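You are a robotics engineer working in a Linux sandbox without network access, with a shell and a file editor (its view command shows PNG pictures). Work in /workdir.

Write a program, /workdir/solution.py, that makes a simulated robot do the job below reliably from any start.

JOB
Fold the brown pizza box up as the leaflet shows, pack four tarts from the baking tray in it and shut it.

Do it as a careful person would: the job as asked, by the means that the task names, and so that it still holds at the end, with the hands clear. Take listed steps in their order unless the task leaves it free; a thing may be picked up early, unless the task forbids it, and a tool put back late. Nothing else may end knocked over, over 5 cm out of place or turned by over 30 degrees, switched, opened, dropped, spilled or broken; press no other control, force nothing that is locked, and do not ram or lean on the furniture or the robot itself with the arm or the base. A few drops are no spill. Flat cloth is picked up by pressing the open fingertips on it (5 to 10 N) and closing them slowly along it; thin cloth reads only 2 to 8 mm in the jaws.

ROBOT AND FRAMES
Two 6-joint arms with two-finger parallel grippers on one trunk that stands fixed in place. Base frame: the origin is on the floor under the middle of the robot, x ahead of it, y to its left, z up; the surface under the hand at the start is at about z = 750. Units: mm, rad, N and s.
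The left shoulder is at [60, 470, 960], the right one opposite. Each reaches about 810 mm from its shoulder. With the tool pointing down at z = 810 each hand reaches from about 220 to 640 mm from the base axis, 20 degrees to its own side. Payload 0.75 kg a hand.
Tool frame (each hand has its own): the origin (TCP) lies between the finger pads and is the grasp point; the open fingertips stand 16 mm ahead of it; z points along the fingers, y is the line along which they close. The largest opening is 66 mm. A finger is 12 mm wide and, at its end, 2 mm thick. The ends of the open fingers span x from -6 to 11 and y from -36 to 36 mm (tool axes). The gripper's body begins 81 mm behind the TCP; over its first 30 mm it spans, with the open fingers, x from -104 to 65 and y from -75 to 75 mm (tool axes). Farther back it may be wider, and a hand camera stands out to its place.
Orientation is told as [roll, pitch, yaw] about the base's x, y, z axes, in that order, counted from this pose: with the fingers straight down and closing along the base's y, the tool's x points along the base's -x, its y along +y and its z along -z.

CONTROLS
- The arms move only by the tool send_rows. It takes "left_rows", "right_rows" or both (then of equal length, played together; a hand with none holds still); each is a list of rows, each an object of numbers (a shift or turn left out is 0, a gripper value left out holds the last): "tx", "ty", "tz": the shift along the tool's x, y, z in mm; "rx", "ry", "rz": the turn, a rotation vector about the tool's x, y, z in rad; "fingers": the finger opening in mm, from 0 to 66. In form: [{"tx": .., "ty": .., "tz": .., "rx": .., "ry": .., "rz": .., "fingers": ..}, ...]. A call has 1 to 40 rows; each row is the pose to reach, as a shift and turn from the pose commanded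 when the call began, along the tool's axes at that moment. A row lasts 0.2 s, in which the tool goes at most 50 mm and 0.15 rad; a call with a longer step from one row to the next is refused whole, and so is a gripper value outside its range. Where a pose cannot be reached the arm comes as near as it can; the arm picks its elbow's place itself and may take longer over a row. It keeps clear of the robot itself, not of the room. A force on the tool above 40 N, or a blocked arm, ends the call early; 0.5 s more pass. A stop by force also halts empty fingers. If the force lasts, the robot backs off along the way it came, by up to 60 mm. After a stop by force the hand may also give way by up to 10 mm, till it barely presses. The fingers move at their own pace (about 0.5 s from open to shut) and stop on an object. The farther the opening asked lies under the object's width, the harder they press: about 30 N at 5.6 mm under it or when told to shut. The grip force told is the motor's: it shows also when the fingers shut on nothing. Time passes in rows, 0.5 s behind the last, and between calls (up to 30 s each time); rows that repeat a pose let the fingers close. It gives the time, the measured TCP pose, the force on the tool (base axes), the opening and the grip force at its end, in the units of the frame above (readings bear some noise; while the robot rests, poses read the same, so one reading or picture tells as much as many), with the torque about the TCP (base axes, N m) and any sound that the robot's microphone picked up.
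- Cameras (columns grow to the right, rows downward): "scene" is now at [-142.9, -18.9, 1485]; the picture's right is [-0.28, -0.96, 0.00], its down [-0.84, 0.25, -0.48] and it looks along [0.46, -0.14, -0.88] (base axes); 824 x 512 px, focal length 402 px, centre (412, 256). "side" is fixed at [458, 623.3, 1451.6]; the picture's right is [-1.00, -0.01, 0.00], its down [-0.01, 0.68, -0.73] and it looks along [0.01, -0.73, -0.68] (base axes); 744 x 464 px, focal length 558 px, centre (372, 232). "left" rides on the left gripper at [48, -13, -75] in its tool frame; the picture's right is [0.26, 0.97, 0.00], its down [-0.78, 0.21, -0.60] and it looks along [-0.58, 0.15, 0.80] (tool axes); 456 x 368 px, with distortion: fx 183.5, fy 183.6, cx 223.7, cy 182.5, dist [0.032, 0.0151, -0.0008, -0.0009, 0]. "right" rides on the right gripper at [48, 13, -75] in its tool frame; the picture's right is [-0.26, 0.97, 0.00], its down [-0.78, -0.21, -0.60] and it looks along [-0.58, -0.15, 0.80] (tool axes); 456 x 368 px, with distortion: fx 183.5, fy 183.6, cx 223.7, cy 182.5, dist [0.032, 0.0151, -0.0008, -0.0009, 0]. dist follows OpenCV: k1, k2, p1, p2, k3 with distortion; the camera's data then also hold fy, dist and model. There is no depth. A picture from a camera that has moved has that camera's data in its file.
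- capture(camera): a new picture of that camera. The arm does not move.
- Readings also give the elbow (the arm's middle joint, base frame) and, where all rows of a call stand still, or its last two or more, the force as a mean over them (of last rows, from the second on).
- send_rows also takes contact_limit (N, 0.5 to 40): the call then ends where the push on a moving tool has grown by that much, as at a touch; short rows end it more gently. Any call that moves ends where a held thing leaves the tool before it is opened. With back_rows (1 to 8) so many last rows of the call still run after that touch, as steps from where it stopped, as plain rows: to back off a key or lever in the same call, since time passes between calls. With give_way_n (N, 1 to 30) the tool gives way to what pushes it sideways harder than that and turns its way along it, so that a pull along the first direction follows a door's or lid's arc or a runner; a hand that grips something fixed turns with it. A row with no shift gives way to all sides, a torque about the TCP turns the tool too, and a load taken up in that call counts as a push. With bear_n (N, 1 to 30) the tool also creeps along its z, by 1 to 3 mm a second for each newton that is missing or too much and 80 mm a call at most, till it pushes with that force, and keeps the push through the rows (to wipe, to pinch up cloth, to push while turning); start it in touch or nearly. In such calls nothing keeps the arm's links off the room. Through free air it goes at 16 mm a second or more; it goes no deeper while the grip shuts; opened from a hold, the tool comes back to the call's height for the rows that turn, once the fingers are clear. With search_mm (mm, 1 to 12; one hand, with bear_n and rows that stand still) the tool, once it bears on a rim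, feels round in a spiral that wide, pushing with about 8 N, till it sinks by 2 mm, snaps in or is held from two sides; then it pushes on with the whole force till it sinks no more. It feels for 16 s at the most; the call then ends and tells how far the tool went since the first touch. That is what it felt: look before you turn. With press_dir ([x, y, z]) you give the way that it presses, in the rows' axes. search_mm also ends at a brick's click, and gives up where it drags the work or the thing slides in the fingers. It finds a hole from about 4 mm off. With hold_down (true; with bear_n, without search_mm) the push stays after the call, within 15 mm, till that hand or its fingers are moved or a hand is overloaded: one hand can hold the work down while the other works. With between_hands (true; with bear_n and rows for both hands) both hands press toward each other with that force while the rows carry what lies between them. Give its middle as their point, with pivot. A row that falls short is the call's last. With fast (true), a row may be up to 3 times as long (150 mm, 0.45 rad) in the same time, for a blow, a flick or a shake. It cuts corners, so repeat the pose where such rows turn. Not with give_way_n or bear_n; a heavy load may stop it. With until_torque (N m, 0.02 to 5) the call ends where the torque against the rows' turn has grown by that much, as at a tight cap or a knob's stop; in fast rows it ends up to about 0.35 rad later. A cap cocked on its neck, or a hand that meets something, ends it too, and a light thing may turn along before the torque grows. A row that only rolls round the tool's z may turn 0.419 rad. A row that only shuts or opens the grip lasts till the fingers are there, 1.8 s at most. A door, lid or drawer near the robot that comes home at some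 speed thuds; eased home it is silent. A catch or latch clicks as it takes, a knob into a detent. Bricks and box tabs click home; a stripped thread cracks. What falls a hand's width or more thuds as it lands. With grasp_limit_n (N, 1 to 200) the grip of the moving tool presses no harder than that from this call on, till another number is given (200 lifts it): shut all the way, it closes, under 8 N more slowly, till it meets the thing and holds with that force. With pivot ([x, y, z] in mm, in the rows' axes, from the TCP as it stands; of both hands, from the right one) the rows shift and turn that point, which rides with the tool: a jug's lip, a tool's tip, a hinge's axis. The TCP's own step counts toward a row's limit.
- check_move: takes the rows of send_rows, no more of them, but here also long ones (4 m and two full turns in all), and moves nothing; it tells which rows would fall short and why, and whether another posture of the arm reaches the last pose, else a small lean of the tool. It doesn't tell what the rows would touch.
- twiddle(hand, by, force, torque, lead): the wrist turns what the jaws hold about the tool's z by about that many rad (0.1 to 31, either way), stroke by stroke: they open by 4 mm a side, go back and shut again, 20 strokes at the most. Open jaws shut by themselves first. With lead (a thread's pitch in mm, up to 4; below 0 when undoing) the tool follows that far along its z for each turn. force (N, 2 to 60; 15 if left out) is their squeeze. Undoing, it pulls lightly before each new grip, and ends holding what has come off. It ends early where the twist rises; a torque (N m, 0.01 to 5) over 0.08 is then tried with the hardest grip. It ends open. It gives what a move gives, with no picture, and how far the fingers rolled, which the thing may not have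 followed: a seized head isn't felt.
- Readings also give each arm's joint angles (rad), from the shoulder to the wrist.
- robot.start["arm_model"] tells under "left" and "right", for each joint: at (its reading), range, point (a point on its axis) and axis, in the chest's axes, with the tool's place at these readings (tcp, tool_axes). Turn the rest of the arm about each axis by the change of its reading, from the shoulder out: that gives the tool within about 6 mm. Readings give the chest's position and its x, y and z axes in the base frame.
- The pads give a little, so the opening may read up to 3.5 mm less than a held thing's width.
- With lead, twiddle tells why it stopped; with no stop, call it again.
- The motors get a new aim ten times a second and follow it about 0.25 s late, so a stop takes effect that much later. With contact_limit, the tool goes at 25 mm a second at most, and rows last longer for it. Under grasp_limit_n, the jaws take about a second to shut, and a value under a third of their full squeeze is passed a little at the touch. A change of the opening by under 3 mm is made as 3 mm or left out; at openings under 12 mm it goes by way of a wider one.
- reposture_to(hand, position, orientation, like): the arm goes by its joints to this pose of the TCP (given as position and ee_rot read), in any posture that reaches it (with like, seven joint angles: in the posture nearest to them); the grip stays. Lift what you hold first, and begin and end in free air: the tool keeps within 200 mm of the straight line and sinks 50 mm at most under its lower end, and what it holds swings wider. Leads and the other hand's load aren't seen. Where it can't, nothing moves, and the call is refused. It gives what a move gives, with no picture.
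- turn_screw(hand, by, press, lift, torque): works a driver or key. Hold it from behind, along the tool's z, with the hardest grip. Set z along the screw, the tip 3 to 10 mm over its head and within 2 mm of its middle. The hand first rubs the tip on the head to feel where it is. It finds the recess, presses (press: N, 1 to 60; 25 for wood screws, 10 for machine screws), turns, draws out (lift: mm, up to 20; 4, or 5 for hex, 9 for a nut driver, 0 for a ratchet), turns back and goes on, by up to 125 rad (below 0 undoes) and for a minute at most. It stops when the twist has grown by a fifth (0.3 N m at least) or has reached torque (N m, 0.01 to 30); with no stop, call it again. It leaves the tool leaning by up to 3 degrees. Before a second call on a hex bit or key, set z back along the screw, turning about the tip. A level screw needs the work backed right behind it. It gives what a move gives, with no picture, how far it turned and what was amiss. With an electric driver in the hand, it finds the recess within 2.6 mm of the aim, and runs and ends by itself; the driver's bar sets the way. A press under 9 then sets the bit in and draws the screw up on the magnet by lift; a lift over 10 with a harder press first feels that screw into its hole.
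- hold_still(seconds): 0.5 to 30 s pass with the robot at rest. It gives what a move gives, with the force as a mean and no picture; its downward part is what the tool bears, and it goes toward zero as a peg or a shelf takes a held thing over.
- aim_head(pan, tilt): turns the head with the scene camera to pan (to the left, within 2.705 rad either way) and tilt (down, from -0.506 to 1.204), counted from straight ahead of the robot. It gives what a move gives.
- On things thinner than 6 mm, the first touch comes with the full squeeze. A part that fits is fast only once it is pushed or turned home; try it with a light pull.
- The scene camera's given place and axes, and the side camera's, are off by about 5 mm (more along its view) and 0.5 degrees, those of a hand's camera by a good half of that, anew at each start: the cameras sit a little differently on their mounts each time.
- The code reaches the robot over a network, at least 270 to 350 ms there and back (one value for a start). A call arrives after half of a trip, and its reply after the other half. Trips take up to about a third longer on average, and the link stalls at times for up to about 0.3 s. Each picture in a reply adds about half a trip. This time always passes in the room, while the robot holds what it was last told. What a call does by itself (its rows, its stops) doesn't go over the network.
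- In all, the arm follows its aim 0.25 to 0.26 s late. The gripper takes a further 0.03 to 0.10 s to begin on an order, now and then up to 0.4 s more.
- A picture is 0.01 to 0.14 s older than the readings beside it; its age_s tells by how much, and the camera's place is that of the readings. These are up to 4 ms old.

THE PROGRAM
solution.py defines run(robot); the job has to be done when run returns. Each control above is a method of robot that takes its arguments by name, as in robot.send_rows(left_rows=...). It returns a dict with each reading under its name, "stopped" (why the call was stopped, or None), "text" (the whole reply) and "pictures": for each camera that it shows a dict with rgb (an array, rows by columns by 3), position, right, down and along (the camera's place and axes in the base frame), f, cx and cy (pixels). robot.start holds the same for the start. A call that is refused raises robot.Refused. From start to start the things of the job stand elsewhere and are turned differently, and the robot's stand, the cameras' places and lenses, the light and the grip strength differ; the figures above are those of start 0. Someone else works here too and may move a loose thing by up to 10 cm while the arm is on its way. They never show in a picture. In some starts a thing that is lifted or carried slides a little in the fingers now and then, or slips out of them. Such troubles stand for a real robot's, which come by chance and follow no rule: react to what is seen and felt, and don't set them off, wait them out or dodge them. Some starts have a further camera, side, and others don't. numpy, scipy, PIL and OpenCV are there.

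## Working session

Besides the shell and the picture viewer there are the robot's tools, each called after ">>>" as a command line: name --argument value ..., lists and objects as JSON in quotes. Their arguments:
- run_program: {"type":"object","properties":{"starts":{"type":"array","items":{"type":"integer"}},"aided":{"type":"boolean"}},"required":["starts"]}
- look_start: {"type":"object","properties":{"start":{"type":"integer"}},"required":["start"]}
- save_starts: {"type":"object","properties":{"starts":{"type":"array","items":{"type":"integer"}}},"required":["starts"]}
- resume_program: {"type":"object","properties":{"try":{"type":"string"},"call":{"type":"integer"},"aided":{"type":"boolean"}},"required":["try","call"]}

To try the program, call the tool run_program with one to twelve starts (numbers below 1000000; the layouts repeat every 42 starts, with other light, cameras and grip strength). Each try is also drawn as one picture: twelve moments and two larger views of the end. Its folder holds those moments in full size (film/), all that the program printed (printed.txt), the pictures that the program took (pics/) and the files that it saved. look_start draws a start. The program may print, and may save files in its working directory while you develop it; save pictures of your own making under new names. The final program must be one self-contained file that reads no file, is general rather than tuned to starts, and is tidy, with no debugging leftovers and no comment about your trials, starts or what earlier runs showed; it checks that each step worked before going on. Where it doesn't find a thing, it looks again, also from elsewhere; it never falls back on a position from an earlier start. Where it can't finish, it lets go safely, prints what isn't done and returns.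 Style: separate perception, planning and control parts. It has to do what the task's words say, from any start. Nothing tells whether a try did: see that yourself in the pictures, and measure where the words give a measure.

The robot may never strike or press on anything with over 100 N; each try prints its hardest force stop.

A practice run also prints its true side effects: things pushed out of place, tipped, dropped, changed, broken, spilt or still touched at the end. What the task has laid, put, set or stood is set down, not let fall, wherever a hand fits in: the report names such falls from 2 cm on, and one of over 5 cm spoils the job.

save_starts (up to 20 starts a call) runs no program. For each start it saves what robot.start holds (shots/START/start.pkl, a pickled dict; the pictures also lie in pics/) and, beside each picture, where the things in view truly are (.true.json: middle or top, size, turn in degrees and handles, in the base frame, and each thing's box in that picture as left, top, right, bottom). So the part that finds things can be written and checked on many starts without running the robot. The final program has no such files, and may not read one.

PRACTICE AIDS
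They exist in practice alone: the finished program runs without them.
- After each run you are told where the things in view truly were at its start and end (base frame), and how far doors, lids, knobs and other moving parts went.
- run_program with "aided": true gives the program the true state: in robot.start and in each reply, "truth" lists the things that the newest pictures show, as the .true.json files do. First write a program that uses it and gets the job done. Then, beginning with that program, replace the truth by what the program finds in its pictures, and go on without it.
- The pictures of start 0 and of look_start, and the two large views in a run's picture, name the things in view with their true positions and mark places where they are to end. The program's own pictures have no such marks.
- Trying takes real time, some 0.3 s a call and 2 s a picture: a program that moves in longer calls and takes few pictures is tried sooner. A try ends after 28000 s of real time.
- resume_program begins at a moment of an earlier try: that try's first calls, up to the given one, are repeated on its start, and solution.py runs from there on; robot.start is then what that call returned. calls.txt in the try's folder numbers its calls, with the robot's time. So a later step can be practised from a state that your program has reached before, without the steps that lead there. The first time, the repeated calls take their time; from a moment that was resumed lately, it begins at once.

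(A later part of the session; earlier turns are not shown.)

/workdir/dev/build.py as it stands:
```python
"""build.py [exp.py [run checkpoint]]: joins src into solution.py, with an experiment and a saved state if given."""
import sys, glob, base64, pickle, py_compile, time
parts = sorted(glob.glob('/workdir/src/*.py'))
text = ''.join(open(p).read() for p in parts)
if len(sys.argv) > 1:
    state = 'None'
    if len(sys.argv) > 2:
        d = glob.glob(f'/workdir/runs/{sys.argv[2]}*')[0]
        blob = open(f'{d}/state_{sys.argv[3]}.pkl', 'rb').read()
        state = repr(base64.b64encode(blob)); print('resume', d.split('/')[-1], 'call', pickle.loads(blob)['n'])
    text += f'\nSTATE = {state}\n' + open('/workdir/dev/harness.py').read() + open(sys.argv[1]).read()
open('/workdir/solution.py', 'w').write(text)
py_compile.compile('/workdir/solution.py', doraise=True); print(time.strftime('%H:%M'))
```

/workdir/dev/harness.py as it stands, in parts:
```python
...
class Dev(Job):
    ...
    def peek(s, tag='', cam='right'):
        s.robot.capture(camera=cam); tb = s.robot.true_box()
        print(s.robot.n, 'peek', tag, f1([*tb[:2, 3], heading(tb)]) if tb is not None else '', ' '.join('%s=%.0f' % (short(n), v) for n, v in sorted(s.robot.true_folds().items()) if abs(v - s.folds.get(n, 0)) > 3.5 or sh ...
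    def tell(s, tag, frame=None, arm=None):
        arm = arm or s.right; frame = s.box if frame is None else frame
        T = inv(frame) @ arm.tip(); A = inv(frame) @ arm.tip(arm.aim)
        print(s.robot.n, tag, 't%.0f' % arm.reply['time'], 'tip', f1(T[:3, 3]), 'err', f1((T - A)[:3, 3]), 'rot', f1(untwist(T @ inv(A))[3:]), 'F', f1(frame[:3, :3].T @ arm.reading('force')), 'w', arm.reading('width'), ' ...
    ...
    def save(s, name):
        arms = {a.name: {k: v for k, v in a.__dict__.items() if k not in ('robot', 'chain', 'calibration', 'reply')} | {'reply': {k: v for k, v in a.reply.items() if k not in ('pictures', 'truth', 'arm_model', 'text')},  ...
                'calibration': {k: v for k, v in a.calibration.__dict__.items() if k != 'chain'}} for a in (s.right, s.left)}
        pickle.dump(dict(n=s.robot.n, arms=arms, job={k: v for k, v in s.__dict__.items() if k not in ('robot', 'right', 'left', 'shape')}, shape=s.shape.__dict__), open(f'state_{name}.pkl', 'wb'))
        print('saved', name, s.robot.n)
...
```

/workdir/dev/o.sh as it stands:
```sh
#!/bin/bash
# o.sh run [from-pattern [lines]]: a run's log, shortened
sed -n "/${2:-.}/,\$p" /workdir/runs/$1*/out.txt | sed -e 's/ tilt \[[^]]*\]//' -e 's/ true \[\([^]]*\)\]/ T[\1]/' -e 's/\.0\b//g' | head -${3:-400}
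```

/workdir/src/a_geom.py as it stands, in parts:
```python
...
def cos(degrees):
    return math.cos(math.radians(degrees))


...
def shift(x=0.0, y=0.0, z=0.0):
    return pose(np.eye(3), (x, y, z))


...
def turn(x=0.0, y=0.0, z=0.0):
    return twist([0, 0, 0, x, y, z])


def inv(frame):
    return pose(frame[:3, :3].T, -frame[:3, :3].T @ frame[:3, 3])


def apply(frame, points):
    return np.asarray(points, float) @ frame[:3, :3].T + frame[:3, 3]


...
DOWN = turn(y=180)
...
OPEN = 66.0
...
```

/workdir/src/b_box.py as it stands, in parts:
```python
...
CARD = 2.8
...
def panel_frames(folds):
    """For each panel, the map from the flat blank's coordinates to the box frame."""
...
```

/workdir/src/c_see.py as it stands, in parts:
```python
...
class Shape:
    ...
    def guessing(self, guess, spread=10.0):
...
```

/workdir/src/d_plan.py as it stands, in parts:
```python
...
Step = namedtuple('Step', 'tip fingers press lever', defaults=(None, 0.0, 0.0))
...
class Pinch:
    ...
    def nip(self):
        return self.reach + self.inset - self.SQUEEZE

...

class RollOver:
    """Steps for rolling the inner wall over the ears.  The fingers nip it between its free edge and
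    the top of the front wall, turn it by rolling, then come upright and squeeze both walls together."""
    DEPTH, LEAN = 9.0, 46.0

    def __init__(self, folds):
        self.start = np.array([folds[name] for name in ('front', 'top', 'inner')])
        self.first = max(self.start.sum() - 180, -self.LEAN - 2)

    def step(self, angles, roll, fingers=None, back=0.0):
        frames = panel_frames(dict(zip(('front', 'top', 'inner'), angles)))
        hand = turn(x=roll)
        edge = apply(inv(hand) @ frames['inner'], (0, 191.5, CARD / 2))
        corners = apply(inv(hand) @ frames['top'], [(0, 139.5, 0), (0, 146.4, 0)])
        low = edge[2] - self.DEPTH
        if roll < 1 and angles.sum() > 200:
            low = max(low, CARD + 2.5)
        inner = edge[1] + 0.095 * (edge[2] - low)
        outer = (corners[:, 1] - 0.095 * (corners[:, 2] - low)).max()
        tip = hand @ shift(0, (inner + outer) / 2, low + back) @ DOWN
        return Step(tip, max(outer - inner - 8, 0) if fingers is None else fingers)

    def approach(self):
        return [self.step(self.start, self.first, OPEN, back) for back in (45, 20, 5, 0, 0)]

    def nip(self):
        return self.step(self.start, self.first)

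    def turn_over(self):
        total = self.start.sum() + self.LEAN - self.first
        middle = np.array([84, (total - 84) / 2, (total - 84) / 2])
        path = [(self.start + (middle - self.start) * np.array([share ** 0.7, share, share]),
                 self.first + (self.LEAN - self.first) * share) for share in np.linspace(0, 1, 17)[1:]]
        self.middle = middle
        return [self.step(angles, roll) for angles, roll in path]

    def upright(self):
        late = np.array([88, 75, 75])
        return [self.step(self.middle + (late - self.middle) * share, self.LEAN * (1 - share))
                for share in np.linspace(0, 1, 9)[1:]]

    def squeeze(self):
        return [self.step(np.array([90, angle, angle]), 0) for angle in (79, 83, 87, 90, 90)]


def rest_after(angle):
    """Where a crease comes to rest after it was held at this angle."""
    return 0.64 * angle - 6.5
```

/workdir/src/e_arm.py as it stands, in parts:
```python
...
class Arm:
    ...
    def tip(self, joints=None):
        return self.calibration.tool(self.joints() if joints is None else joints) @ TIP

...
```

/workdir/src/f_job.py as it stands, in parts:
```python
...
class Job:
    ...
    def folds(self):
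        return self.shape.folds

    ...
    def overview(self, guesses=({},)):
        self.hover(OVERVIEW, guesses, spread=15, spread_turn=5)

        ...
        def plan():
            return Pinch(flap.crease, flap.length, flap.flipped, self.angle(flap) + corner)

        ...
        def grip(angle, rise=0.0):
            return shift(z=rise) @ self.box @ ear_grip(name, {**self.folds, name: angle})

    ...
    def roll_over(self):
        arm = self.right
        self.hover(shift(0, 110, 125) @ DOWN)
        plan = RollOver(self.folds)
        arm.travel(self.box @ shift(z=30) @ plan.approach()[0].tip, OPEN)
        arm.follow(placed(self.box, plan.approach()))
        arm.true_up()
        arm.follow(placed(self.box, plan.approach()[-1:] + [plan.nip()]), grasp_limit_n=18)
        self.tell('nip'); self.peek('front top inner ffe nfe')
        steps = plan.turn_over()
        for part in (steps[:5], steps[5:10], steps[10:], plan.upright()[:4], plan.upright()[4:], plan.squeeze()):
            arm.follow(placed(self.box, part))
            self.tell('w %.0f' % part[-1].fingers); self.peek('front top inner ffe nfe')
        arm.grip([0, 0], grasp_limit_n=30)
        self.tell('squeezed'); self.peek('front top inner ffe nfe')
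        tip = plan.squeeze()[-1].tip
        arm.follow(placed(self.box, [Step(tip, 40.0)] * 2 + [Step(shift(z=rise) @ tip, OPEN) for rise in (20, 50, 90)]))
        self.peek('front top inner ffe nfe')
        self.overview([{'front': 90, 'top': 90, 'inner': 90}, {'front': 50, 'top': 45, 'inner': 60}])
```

View /workdir/v/m.png

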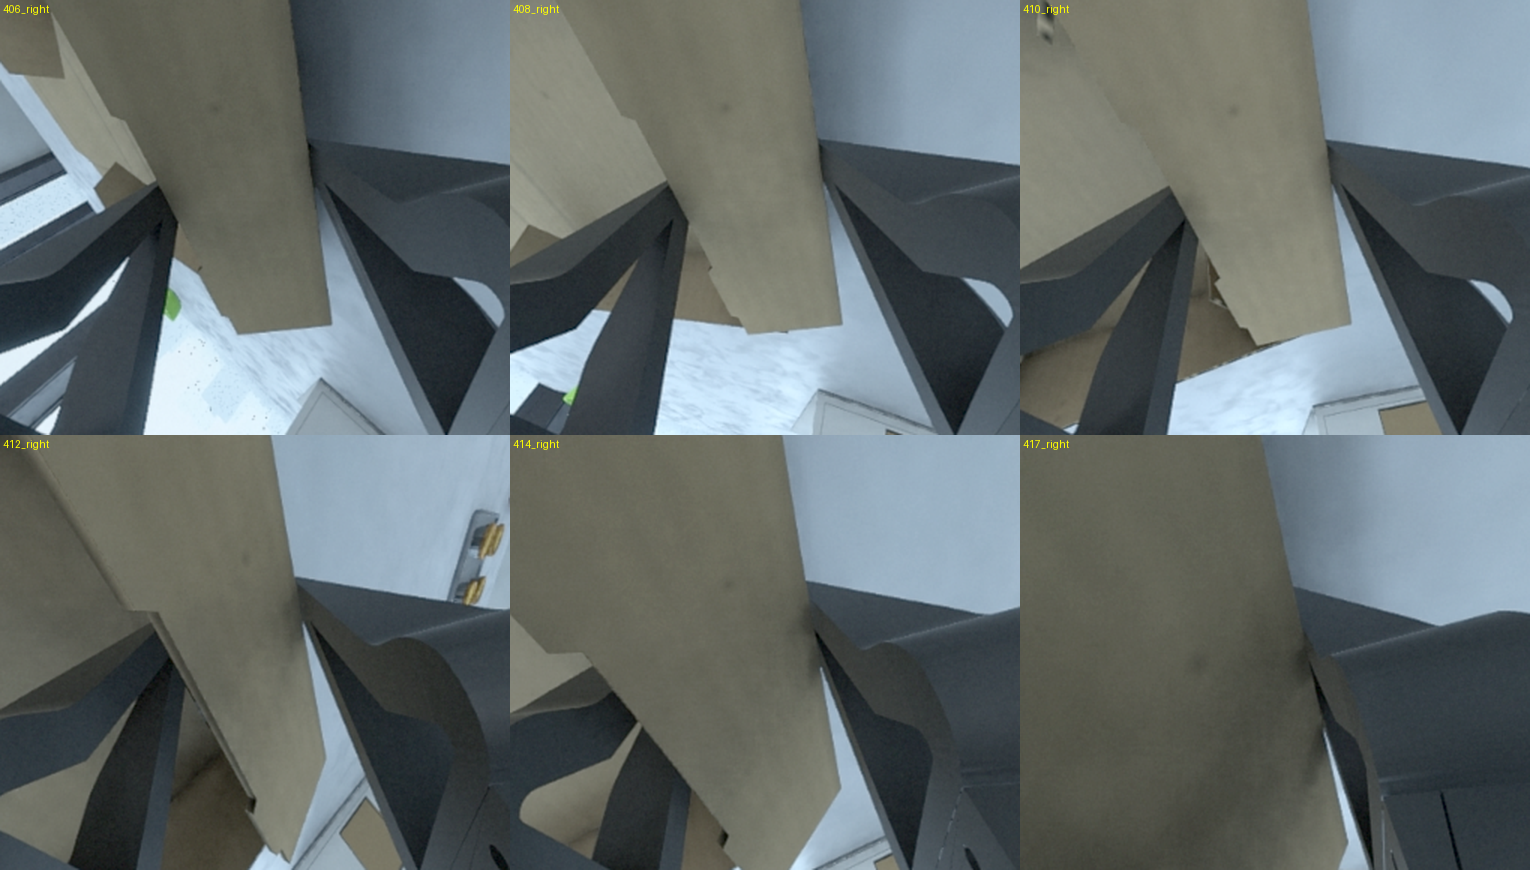

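```bash
cd /workdir && python3 - <<'E'
p='src/d_plan.py'; s=open(p).read()
a=s.index('class RollOver'); b=s.index('def rest_after')
s=s[:a]+'''class RollOver:
    """Steps for rolling the inner wall over the ears.  The fingers nip it between its free edge and
    the top of the front wall, turn it by rolling, then come upright and squeeze both walls together."""
    DEPTH, LEAN = 8.0, 52.0

    def __init__(self, folds):
        self.start = np.array([folds[name] for name in ('front', 'top', 'inner')])
        self.first = max(self.slope(self.start) - 3, -72)

    @staticmethod
    def ends(angles):
        frames = panel_frames(dict(zip(('front', 'top', 'inner'), angles)))
        return apply(frames['inner'], (0, 191.5, CARD / 2)), apply(frames['top'], [(0, 139.5, 0), (0, 146.4, 0)])

    def slope(self, angles):
        edge, corners = self.ends(angles)
        return math.degrees(math.atan2(corners[0, 2] - edge[2], corners[0, 1] - edge[1]))

    def step(self, angles, roll, fingers=0.0, back=0.0, rise=0.0):
        hand = turn(x=roll)
        edge, corners = (apply(inv(hand), points) for points in self.ends(angles))
        low = min(edge[2], corners[0, 2]) - self.DEPTH
        inner = edge[1] + 0.095 * (edge[2] - low)
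        outer = (corners[:, 1] - 0.095 * (corners[:, 2] - low)).max()
        lowest = apply(hand, (0, inner, low))[2]
        low += max(CARD + 2.5 - lowest, 0) / cos(roll)
        return Step(shift(z=rise) @ hand @ shift(0, (inner + outer) / 2, low + back) @ DOWN, fingers)

    def approach(self):
        return [self.step(self.start, self.first, OPEN, back) for back in (45, 20, 5, 0, 0)]

    def turn_over(self):
        self.middle = np.array([86.0, 55, 98])
        path = [self.start + (self.middle - self.start) * share for share in np.linspace(0, 1, 21)[1:]]
        return [self.step(angles, self.slope(angles) - 3, None, rise=min(2 * number + 2, 5)) for number, angles in enumerate(path)]

    def upright(self):
        late, roll = np.array([89, 60, 100]), self.slope(self.middle) - 3
        return [self.step(self.middle + (late - self.middle) * share, roll * (1 - share), None, rise=5 * (1 - share))
                for share in np.linspace(0, 1, 10)[1:]]

    def squeeze(self):
        return [self.step(np.array([90, angle, 100 - (angle - 60) / 3]), 0, None) for angle in (68, 76, 84, 90, 90)]


'''+s[b:]
open(p,'w').write(s)
p='src/f_job.py'; s=open(p).read()
s=s.replace("""plan.approach()[-1:] + [plan.nip()]), grasp_limit_n=18)
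""","""plan.approach()[-1:] * 2))
        self.tell('open'); self.peek('front top inner ffe nfe')
        arm.grip([0.0, 0.0], grasp_limit_n=6)
""")
s=s.replace("(steps[:5], steps[5:10], steps[10:], plan","(steps[:5], steps[5:9], steps[9:12], steps[12:16], steps[16:], plan")
s=s.replace("self.tell('w %.0f' % part[-1].fingers)","self.tell('roll %.0f' % math.degrees(math.asin(-part[-1].tip[1, 2] * -1)))")
open(p,'w').write(s)
E
cat > dev/x2.py <<'E'
def exp(j):
    j.shape = j.shape.guessing({'front': 60, 'top': 12, 'inner': 44, 'near side': 82, 'far side': 82, 'near front ear': 89, 'far front ear': 89}, 2)
    j.box = shift(405, -471, 750) @ turn(z=8)
    j.overview(); j.save('raised')
    j.roll_over(); j.save('front')
E
python3 dev/build.py dev/x2.py 025_start0 end && python3 dev/dry.py 0
```

```text
resume 025_start0 call 374
19:41
sim time 40.1
```

>>> resume_program --try "025_start0" --call 374 --aided true

```text
start 0: the program ran to its end; ended at 837 s after 40 calls; force stops 0; side effects: none; picture: runs/026_start0/film.png
truly, at the start (base frame, mm): brown pizza box middle [438.0, -149.0, 751.0], turned 156.0 degrees; tart middle [501.0, 224.0, 764.0], turned 87.0 degrees; brown pizza box inside top [438.0, -150.0, 753.0], turned 156.0 degrees; tart middle [564.0, 124.0, 764.0], turned 37.0 degrees; tart middle [583.0, 206.0, 764.0], turned 137.0 degrees; tart middle [482.0, 143.0, 764.0], turned -13.0 degrees; baking tray middle [532.0, 174.0, 754.0], turned -13.0 degrees; brown pizza box right front ear middle [385.0, 3.0, 751.0], turned to -0.0 degrees (shut 90.0, open 0.0); brown pizza box right side middle [337.0, -104.0, 751.0], turned to 0.0 degrees (shut 90.0, open 0.0); red towel middle [416.0, 440.0, 771.0], its own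 corners [[446.0, 491.0, 751.0], [460.0, 377.0, 751.0], [414.0, 402.0, 787.0], [389.0, 546.0, 751.0]], 27% lying open; brown pizza box right back ear middle [291.0, -209.0, 751.0], turned to 0.0 degrees (shut 90.0, open 0.0); brown pizza box inner wall middle [508.0, 7.0, 751.0], turned to 0.0 degrees (shut 90.0, open 0.0); brown pizza box wall top middle [497.0, -18.0, 751.0], turned to -0.0 degrees (shut 90.0, open 0.0); brown pizza box front wall middle [486.0, -43.0, 751.0], turned to -0.0 degrees (shut 90.0, open 0.0); brown pizza box back wall middle [391.0, -255.0, 751.0], turned to -0.0 degrees (shut 90.0, open 0.0); brown pizza box right lid wing middle [253.0, -317.0, 751.0], turned to 0.0 degrees (shut 90.0, open 0.0)
truly, at the end (base frame, mm): brown pizza box middle [409.0, -532.0, 752.0], turned -173.0 degrees; tart middle [501.0, 224.0, 764.0], turned 87.0 degrees; brown pizza box inside top [410.0, -534.0, 753.0], turned -173.0 degrees; tart middle [564.0, 124.0, 764.0], turned 37.0 degrees; tart middle [583.0, 206.0, 764.0], turned 137.0 degrees; tart middle [482.0, 143.0, 764.0], turned -13.0 degrees; brown pizza box right back ear middle [357.0, -631.0, 779.0], turned to 82.1 degrees (shut 90.0, open 0.0); brown pizza box left back ear middle [483.0, -615.0, 779.0], turned to 83.7 degrees (shut 90.0, open 0.0); brown pizza box back wall middle [423.0, -647.0, 752.0], turned to -0.1 degrees (shut 90.0, open 0.0); brown pizza box lid middle [436.0, -757.0, 751.0], turned to 0.1 degrees (shut 90.0, open 0.0); brown pizza box right side middle [320.0, -543.0, 775.0], turned to 81.0 degrees (shut 90.0, open 0.0); brown pizza box right lid wing middle [337.0, -772.0, 752.0], turned to 0.2 degrees (shut 90.0, open 0.0); brown pizza box left side middle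 [499.0, -521.0, 775.0], turned to 81.0 degrees (shut 90.0, open 0.0); brown pizza box left lid wing middle [537.0, -748.0, 752.0], turned to 0.2 degrees (shut 90.0, open 0.0); brown pizza box right front ear middle [338.0, -451.0, 780.0], turned to 88.8 degrees (shut 90.0, open 0.0); brown pizza box left front ear middle [460.0, -436.0, 780.0], turned to 88.7 degrees (shut 90.0, open 0.0)
truly, parts that move: brown pizza box right front ear turns from 90 (shut) to 0 (open) degrees: -0 at the start, -0 to 150.8 on the way, 88.8 at the end; brown pizza box right side turns from 90 (shut) to 0 (open) degrees: 0 at the start, 0 to 86.5 on the way, 81 at the end; brown pizza box right back ear turns from 90 (shut) to 0 (open) degrees: 0 at the start, 0 to 82.5 on the way, 82.1 at the end; brown pizza box inner wall turns from 90 (shut) to 0 (open) degrees: 0 at the start, 0 to 90.1 on the way, 58 at the end; brown pizza box wall top turns from 90 (shut) to 0 (open) degrees: -0 at the start, -0.7 to 51.5 on the way, 20.3 at the end; brown pizza box front wall turns from 90 (shut) to 0 (open) degrees: -0 at the start, -0 to 104.4 on the way, 19.8 at the end; brown pizza box back wall turns from 90 (shut) to 0 (open) degrees: -0 at the start, -0.3 to 0.9 on the way, -0.1 at the end; brown pizza box right lid wing turns from 90 (shut) to 0 (open) degrees: 0 at the start, 0 to 0.2 on the way, 0.2 at the end
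```

```bash
cd /workdir && dev/o.sh 026 | cut -c1-190
```

```text
376 look 156/17 box [406.1 -472 749.6 7.3] T[399 -463 8] 
saved raised 376
378 look 87/0 box [404.3 -470 750.3 7.3] T[399 -463 8] 
381 open t794 tip [0.3 97.8 63] err [0.3 -0.6 -0.1] rot [0.3 -0.2 -0.1] F [1.6 1.8 -2.2] w 66 g 0.1
382 peek front top inner ffe nfe [399 -463 8] ffe=89 front=60 inner=44 nfe=89 top=12
383 nip t798 tip [0.6 97.6 63.2] err [0.6 -0.8 0.1] rot [0.2 -0.7 -0.2] F [1.3 0.4 0.2] w 50.4 g 6.5
384 peek front top inner ffe nfe [401 -477 7] ffe=88 front=52 inner=47 nfe=89 top=12
385 roll -42 t800 tip [-2.2 84.8 57.2] err [-2.2 -1.5 -1.9] rot [-0.4 0.1 -0.6] F [2.6 1.8 -0.6] w 49.5 g 3.9
386 peek front top inner ffe nfe [400 -478 8] ffe=88 front=56 inner=67 nfe=89 top=18
387 roll -18 t803 tip [-2.3 80.6 48.7] err [-2.3 -0.7 -1.2] rot [-0.3 0.2 -0.2] F [2.8 0.5 0.1] w 48 g 4.9
388 peek front top inner ffe nfe [401 -478 8] ffe=88 front=58 inner=83 nfe=89 top=25
   STOP stopped in row 3 (right hand): the held thing left the tool; the commanded pose is now the [2.1, 1.2, 0.1]
390 roll -0 t807 tip [-3.5 81 42.9] err [-3.5 0.6 -0.2] rot [0.1 0 -0.3] F [-0.5 0.4 -2.9] w 15.6 g 0.5
391 peek front top inner ffe nfe [403 -501 7] ffe=89 front=54 inner=40 nfe=89 top=11
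392 roll 23 t809 tip [0.5 84.4 38.9] err [0.5 1.7 3.3] rot [-0.2 -0.3 0.1] F [-3.6 0.8 1.2] w 3 g 7.3
393 peek front top inner ffe nfe [409 -509 8] ffe=89 front=43 inner=51 nfe=89
394 roll 47 t811 tip [1.6 89.7 34.3] err [1.6 2 2.9] rot [-0.2 0 0.1] F [-2.6 1.1 2.9] w 3 g 7
395 peek front top inner ffe nfe [409 -509 8] ffe=89 front=34 inner=75 nfe=89
396 roll 26 t814 tip [1.9 92.3 20.9] err [1.9 3.6 3.8] rot [0.4 -0.3 -0.3] F [2.1 0.1 0.6] w 2.7 g 6.1
397 peek front top inner ffe nfe [409 -514 7] ffe=89 front=18 inner=72 nfe=89
398 roll 0 t816 tip [0.7 81.6 8] err [0.7 1.8 2.7] rot [0.1 -0.5 -0.5] F [-3 -0.1 2.6] w 2.7 g 6.6
399 peek front top inner ffe nfe [408 -527 7] ffe=89 front=5 inner=64 nfe=89
400 roll 0 t818 tip [1.9 84.7 7.7] err [1.9 -1.2 2.4] rot [-0.2 -0.4 -0.5] F [-3.4 -0.6 1.9] w 2.7 g 6.9
401 peek front top inner ffe nfe [409 -524 7] ffe=89 front=4 inner=64 nfe=89
402 squeezed t820 tip [2 85.1 7.7] err [2 -0.8 2.4] rot [-0.2 -0.4 -0.6] F [-1 0.1 2.1] w 1.8 g 30.2
403 peek front top inner ffe nfe [409 -523 7] ffe=89 front=4 inner=64 nfe=89
405 peek front top inner ffe nfe [409 -532 7] ffe=89 front=20 inner=58 nfe=89
410 look 114/81 box [411.2 -500.6 749.7 6.4] T[409 -532 7] front=55(20) top=48(20) inner=61(58)
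412 look 157/10 box [415.6 -541 749.8 6.4] T[409 -532 7] inner=57(?)
414 look 163/17 box [415.1 -540.6 749.9 6.3] T[409 -532 7] 
saved front 414
saved end 414
real 55 s
```

```bash
cd /workdir && ls && wc -l src/* dev/* && cat src/a_geom.py src/b_box.py
```

```text
__pycache__
dev
pics
runs
shots
solution.py
src
start0
v
   138 src/a_geom.py
    89 src/b_box.py
   313 src/c_see.py
   173 src/d_plan.py
   183 src/e_arm.py
   225 src/f_job.py
     1 dev/armmodel.py
    13 dev/build.py
    46 dev/dry.py
    21 dev/e1.py
    15 dev/e2.py
    11 dev/e3.py
    21 dev/e4.py
    16 dev/e5.py
    18 dev/e6.py
    14 dev/e7.py
    12 dev/e8.py
    21 dev/e9.py
    89 dev/harness.py
    27 dev/kin.py
   149 dev/lib.py
     7 dev/mk.sh
     3 dev/model0.py
    18 dev/mont.py
     3 dev/o.sh
    41 dev/off.py
    12 dev/summ.py
    11 dev/t.py
    16 dev/t1.py
    13 dev/t2.py
    36 dev/t3.py
    13 dev/t4.py
     6 dev/t5.py
    24 dev/t6.py
    39 dev/t7.py
    27 dev/t8.py
    10 dev/t9.py
    35 dev/util.py
   161 dev/vis.py
    14 dev/x1.py
     5 dev/x2.py
  2089 total
"""Folds a pizza box from its blank, packs four tarts in it and shuts it.

Lengths are in mm and angles in degrees, except joint angles, which are in rad.
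The box frame lies on the table under the middle of the box's floor, with y
toward the roll-over front wall and x toward the side far from the robot.
The tip frame has the tool's axes and lies midway between the fingertips.
"""
import math
from collections import namedtuple

import cv2
import numpy as np
from scipy.linalg import block_diag
from scipy.spatial.transform import Rotation


# ==========================================================================
# Geometry
# ==========================================================================

def sin(degrees):
    return math.sin(math.radians(degrees))


def cos(degrees):
    return math.cos(math.radians(degrees))


def pose(rotation, position):
    frame = np.eye(4)
    frame[:3, :3] = rotation
    frame[:3, 3] = position
    return frame


def shift(x=0.0, y=0.0, z=0.0):
    return pose(np.eye(3), (x, y, z))


def twist(six):
    """The frame with this shift and rotation vector."""
    return pose(Rotation.from_rotvec(np.radians(six[3:6])).as_matrix(), six[:3])


def untwist(frame):
    return np.r_[frame[:3, 3], np.degrees(Rotation.from_matrix(frame[:3, :3]).as_rotvec())]


def turn(x=0.0, y=0.0, z=0.0):
    return twist([0, 0, 0, x, y, z])


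def inv(frame):
    return pose(frame[:3, :3].T, -frame[:3, :3].T @ frame[:3, 3])


def apply(frame, points):
    return np.asarray(points, float) @ frame[:3, :3].T + frame[:3, 3]


def blend(a, b, share):
    return a @ twist(untwist(inv(a) @ b) * share)


def heading(frame):
    return math.degrees(math.atan2(frame[1, 0], frame[0, 0]))


def square_up(columns):
    """The rotation nearest to three measured axes."""
    u, _, v = np.linalg.svd(np.array(columns, float).T)
    return u @ v


def unit(vectors):
    return vectors / (np.linalg.norm(vectors, axis=-1, keepdims=True) + 1e-9)


def slopes(function, at, step=0.02):
    """The Jacobian of a function, by differences."""
    middle = function(at)
    return np.array([(function(at + step * e) - middle) / step for e in np.eye(len(at))]).T


def inside(polygon, points):
    a = np.asarray(polygon, float)
    b = np.roll(a, -1, 0)
    x, y = points[:, :1], points[:, 1:2]
    with np.errstate(all='ignore'):
        crossing = a[:, 0] + (y - a[:, 1]) * (b[:, 0] - a[:, 0]) / (b[:, 1] - a[:, 1])
        return (((a[:, 1] > y) != (b[:, 1] > y)) & (x < crossing)).sum(1) % 2 == 1


DOWN = turn(y=180)
TIP = shift(3.7, 0, 16)
OPEN = 66.0
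TABLE = 750.0


class Chain:
    """One arm's six joints, from the robot's own arm model."""
    USED = [0, 1, 3, 4, 5, 6]

    def __init__(self, model, chest):
        self.zero = np.array(model['at'])[self.USED]
        self.limits = np.array(model['range'])[self.USED]
        self.points = np.array(model['point'])[self.USED] + chest
        self.axes = unit(np.array(model['axis'])[self.USED])
        self.tool = pose(square_up(model['tool_axes']), np.array(model['tcp']) + chest)
        self.shoulder = self.points[1]

    def forward(self, joints):
        """The tool's frame and its Jacobian."""
        frame, axes, points = np.eye(4), [], []
        turns = Rotation.from_rotvec(self.axes * (joints - self.zero)[:, None]).as_matrix()
        for axis, point, rotation in zip(self.axes, self.points, turns):
            axes.append(frame[:3, :3] @ axis)
            points.append(frame[:3, :3] @ point + frame[:3, 3])
            frame = frame @ pose(rotation, point - rotation @ point)
        frame = frame @ self.tool
        return frame, np.vstack([np.cross(axes, frame[:3, 3] - points).T, np.transpose(axes)])

    def frame(self, joints):
        return self.forward(joints)[0]

    def solve(self, target, joints):
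        """The joints nearest to the given ones that reach the target, and what they miss it by."""
        weights = np.array([1, 1, 1, 200, 200, 200.0])
        for _ in range(60):
            frame, jacobian = self.forward(joints)
            rotation = Rotation.from_matrix(target[:3, :3] @ frame[:3, :3].T).as_rotvec()
            error = np.r_[target[:3, 3] - frame[:3, 3], rotation] * weights
            if np.abs(error).max() < 0.02:
                break
            jacobian = jacobian * weights[:, None]
            step = np.linalg.solve(jacobian.T @ jacobian + 9 * np.eye(6), jacobian.T @ error)
            joints = joints + step / max(1, np.abs(step).max() / 0.3)
        return joints, np.abs(error).max()


# ==========================================================================
# The box: panels of the flat blank, each hinged to its parent
# ==========================================================================

CARD = 2.8
WALL = 48.0
SIDES = {'near': -1, 'far': 1}
Panel = namedtuple('Panel', 'parent crease axis outline')


def mirrored(outline):
    return [(-x, y) for x, y in outline[::-1]]


def blank_panels():
    def across(parent, crease, way, half):
        return Panel(parent, (0, crease), (way, 0), half + mirrored(half))

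    panels = {
        'floor': across(None, 0, 1, [(86.5, -91.5), (86.5, 91.5)]),
        'front': across('floor', 91.5, 1, [(86.5, 91.5), (86.5, 139.5)]),
        'top': across('front', 139.5, 1, [(82.5, 139.5), (82.5, 146.4)]),
        'inner': across('top', 146.4, 1, [(82.5, 146.4), (82.5, 191.5), (64, 191.5),
                                          (62, 194), (31, 194), (29, 191.5)]),
        'back': across('floor', -91.5, -1, [(86.5, -139.5), (86.5, -91.5)]),
        'lid': across('back', -139.5, -1, [(82, -312), (82, -139.5)]),
        'flap': across('lid', -312, -1, [(66, -350), (77, -312)]),
    }
    for name, sign in SIDES.items():
        place = list if sign > 0 else mirrored
        side = name + ' side'
        panels[side] = Panel('floor', (86.5 * sign, 0), (0, -sign), place(
            [(86.5, -88), (134.5, -88), (134.5, 88), (86.5, 88)]))
        panels[name + ' front ear'] = Panel(side, (0, 88), (1, 0), place(
            [(89.5, 88), (133, 88), (133, 128), (120, 146.5), (89.5, 146.5)]))
        panels[name + ' back ear'] = Panel(side, (0, -88), (-1, 0), place(
            [(89.5, -142), (120, -142), (133, -124), (133, -88), (89.5, -88)]))
        panels[name + ' wing'] = Panel('lid', (82 * sign, 0), (0, -sign), place(
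            [(82, -303), (121, -291), (121, -187), (109, -168), (95, -153), (82, -147)]))
    return panels


PANELS = blank_panels()
SLOTS = [[(x - 18, 82), (x - 18, 87), (x + 18, 87), (x + 18, 82)] for x in (47, -47)]


def panel_frames(folds):
    """For each panel, the map from the flat blank's coordinates to the box frame."""
    frames = {None: np.eye(4)}
    for name, panel in PANELS.items():
        hinge = np.array([*panel.crease, CARD / 2])
        rotation = turn(*np.multiply(panel.axis, folds.get(name, 0.0)))[:3, :3]
        frames[name] = frames[panel.parent] @ pose(rotation, hinge - rotation @ hinge)
    del frames[None]
    return frames


def edge_samples(gap=5.0):
    """Rows of panel number, place and direction along all edges of the blank."""
    rows = []
    for number, (name, panel) in enumerate(PANELS.items()):
        for outline in [panel.outline] + (SLOTS if name == 'floor' else []):
            corners = np.array(outline, float)
            for a, b in zip(corners, np.roll(corners, -1, 0)):
                count = int(np.linalg.norm(b - a) / gap + 0.1)
                rows += [(number, *(a + (i + 0.5) / count * (b - a)), *unit(b - a)) for i in range(count)]
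    return np.array(rows)


EDGES = edge_samples()


def ray_hits(frames, eye, points):
    """Per panel and point, where the ray through the point meets the panel: 1 at the point, inf if never."""
    hits = np.full((len(PANELS), len(points)), np.inf)
    for number, (name, panel) in enumerate(PANELS.items()):
        back = inv(frames[name])
        start = apply(back, eye)
        way = apply(back, points) - start
        with np.errstate(all='ignore'):
            share = (CARD / 2 - start[2]) / way[:, 2]
            spot = start + share[:, None] * way
        met = (share > 0) & inside(panel.outline, spot)
        for slot in SLOTS if name == 'floor' else []:
            met &= ~inside(slot, spot)
        hits[number, met] = share[met]
    return hits
```

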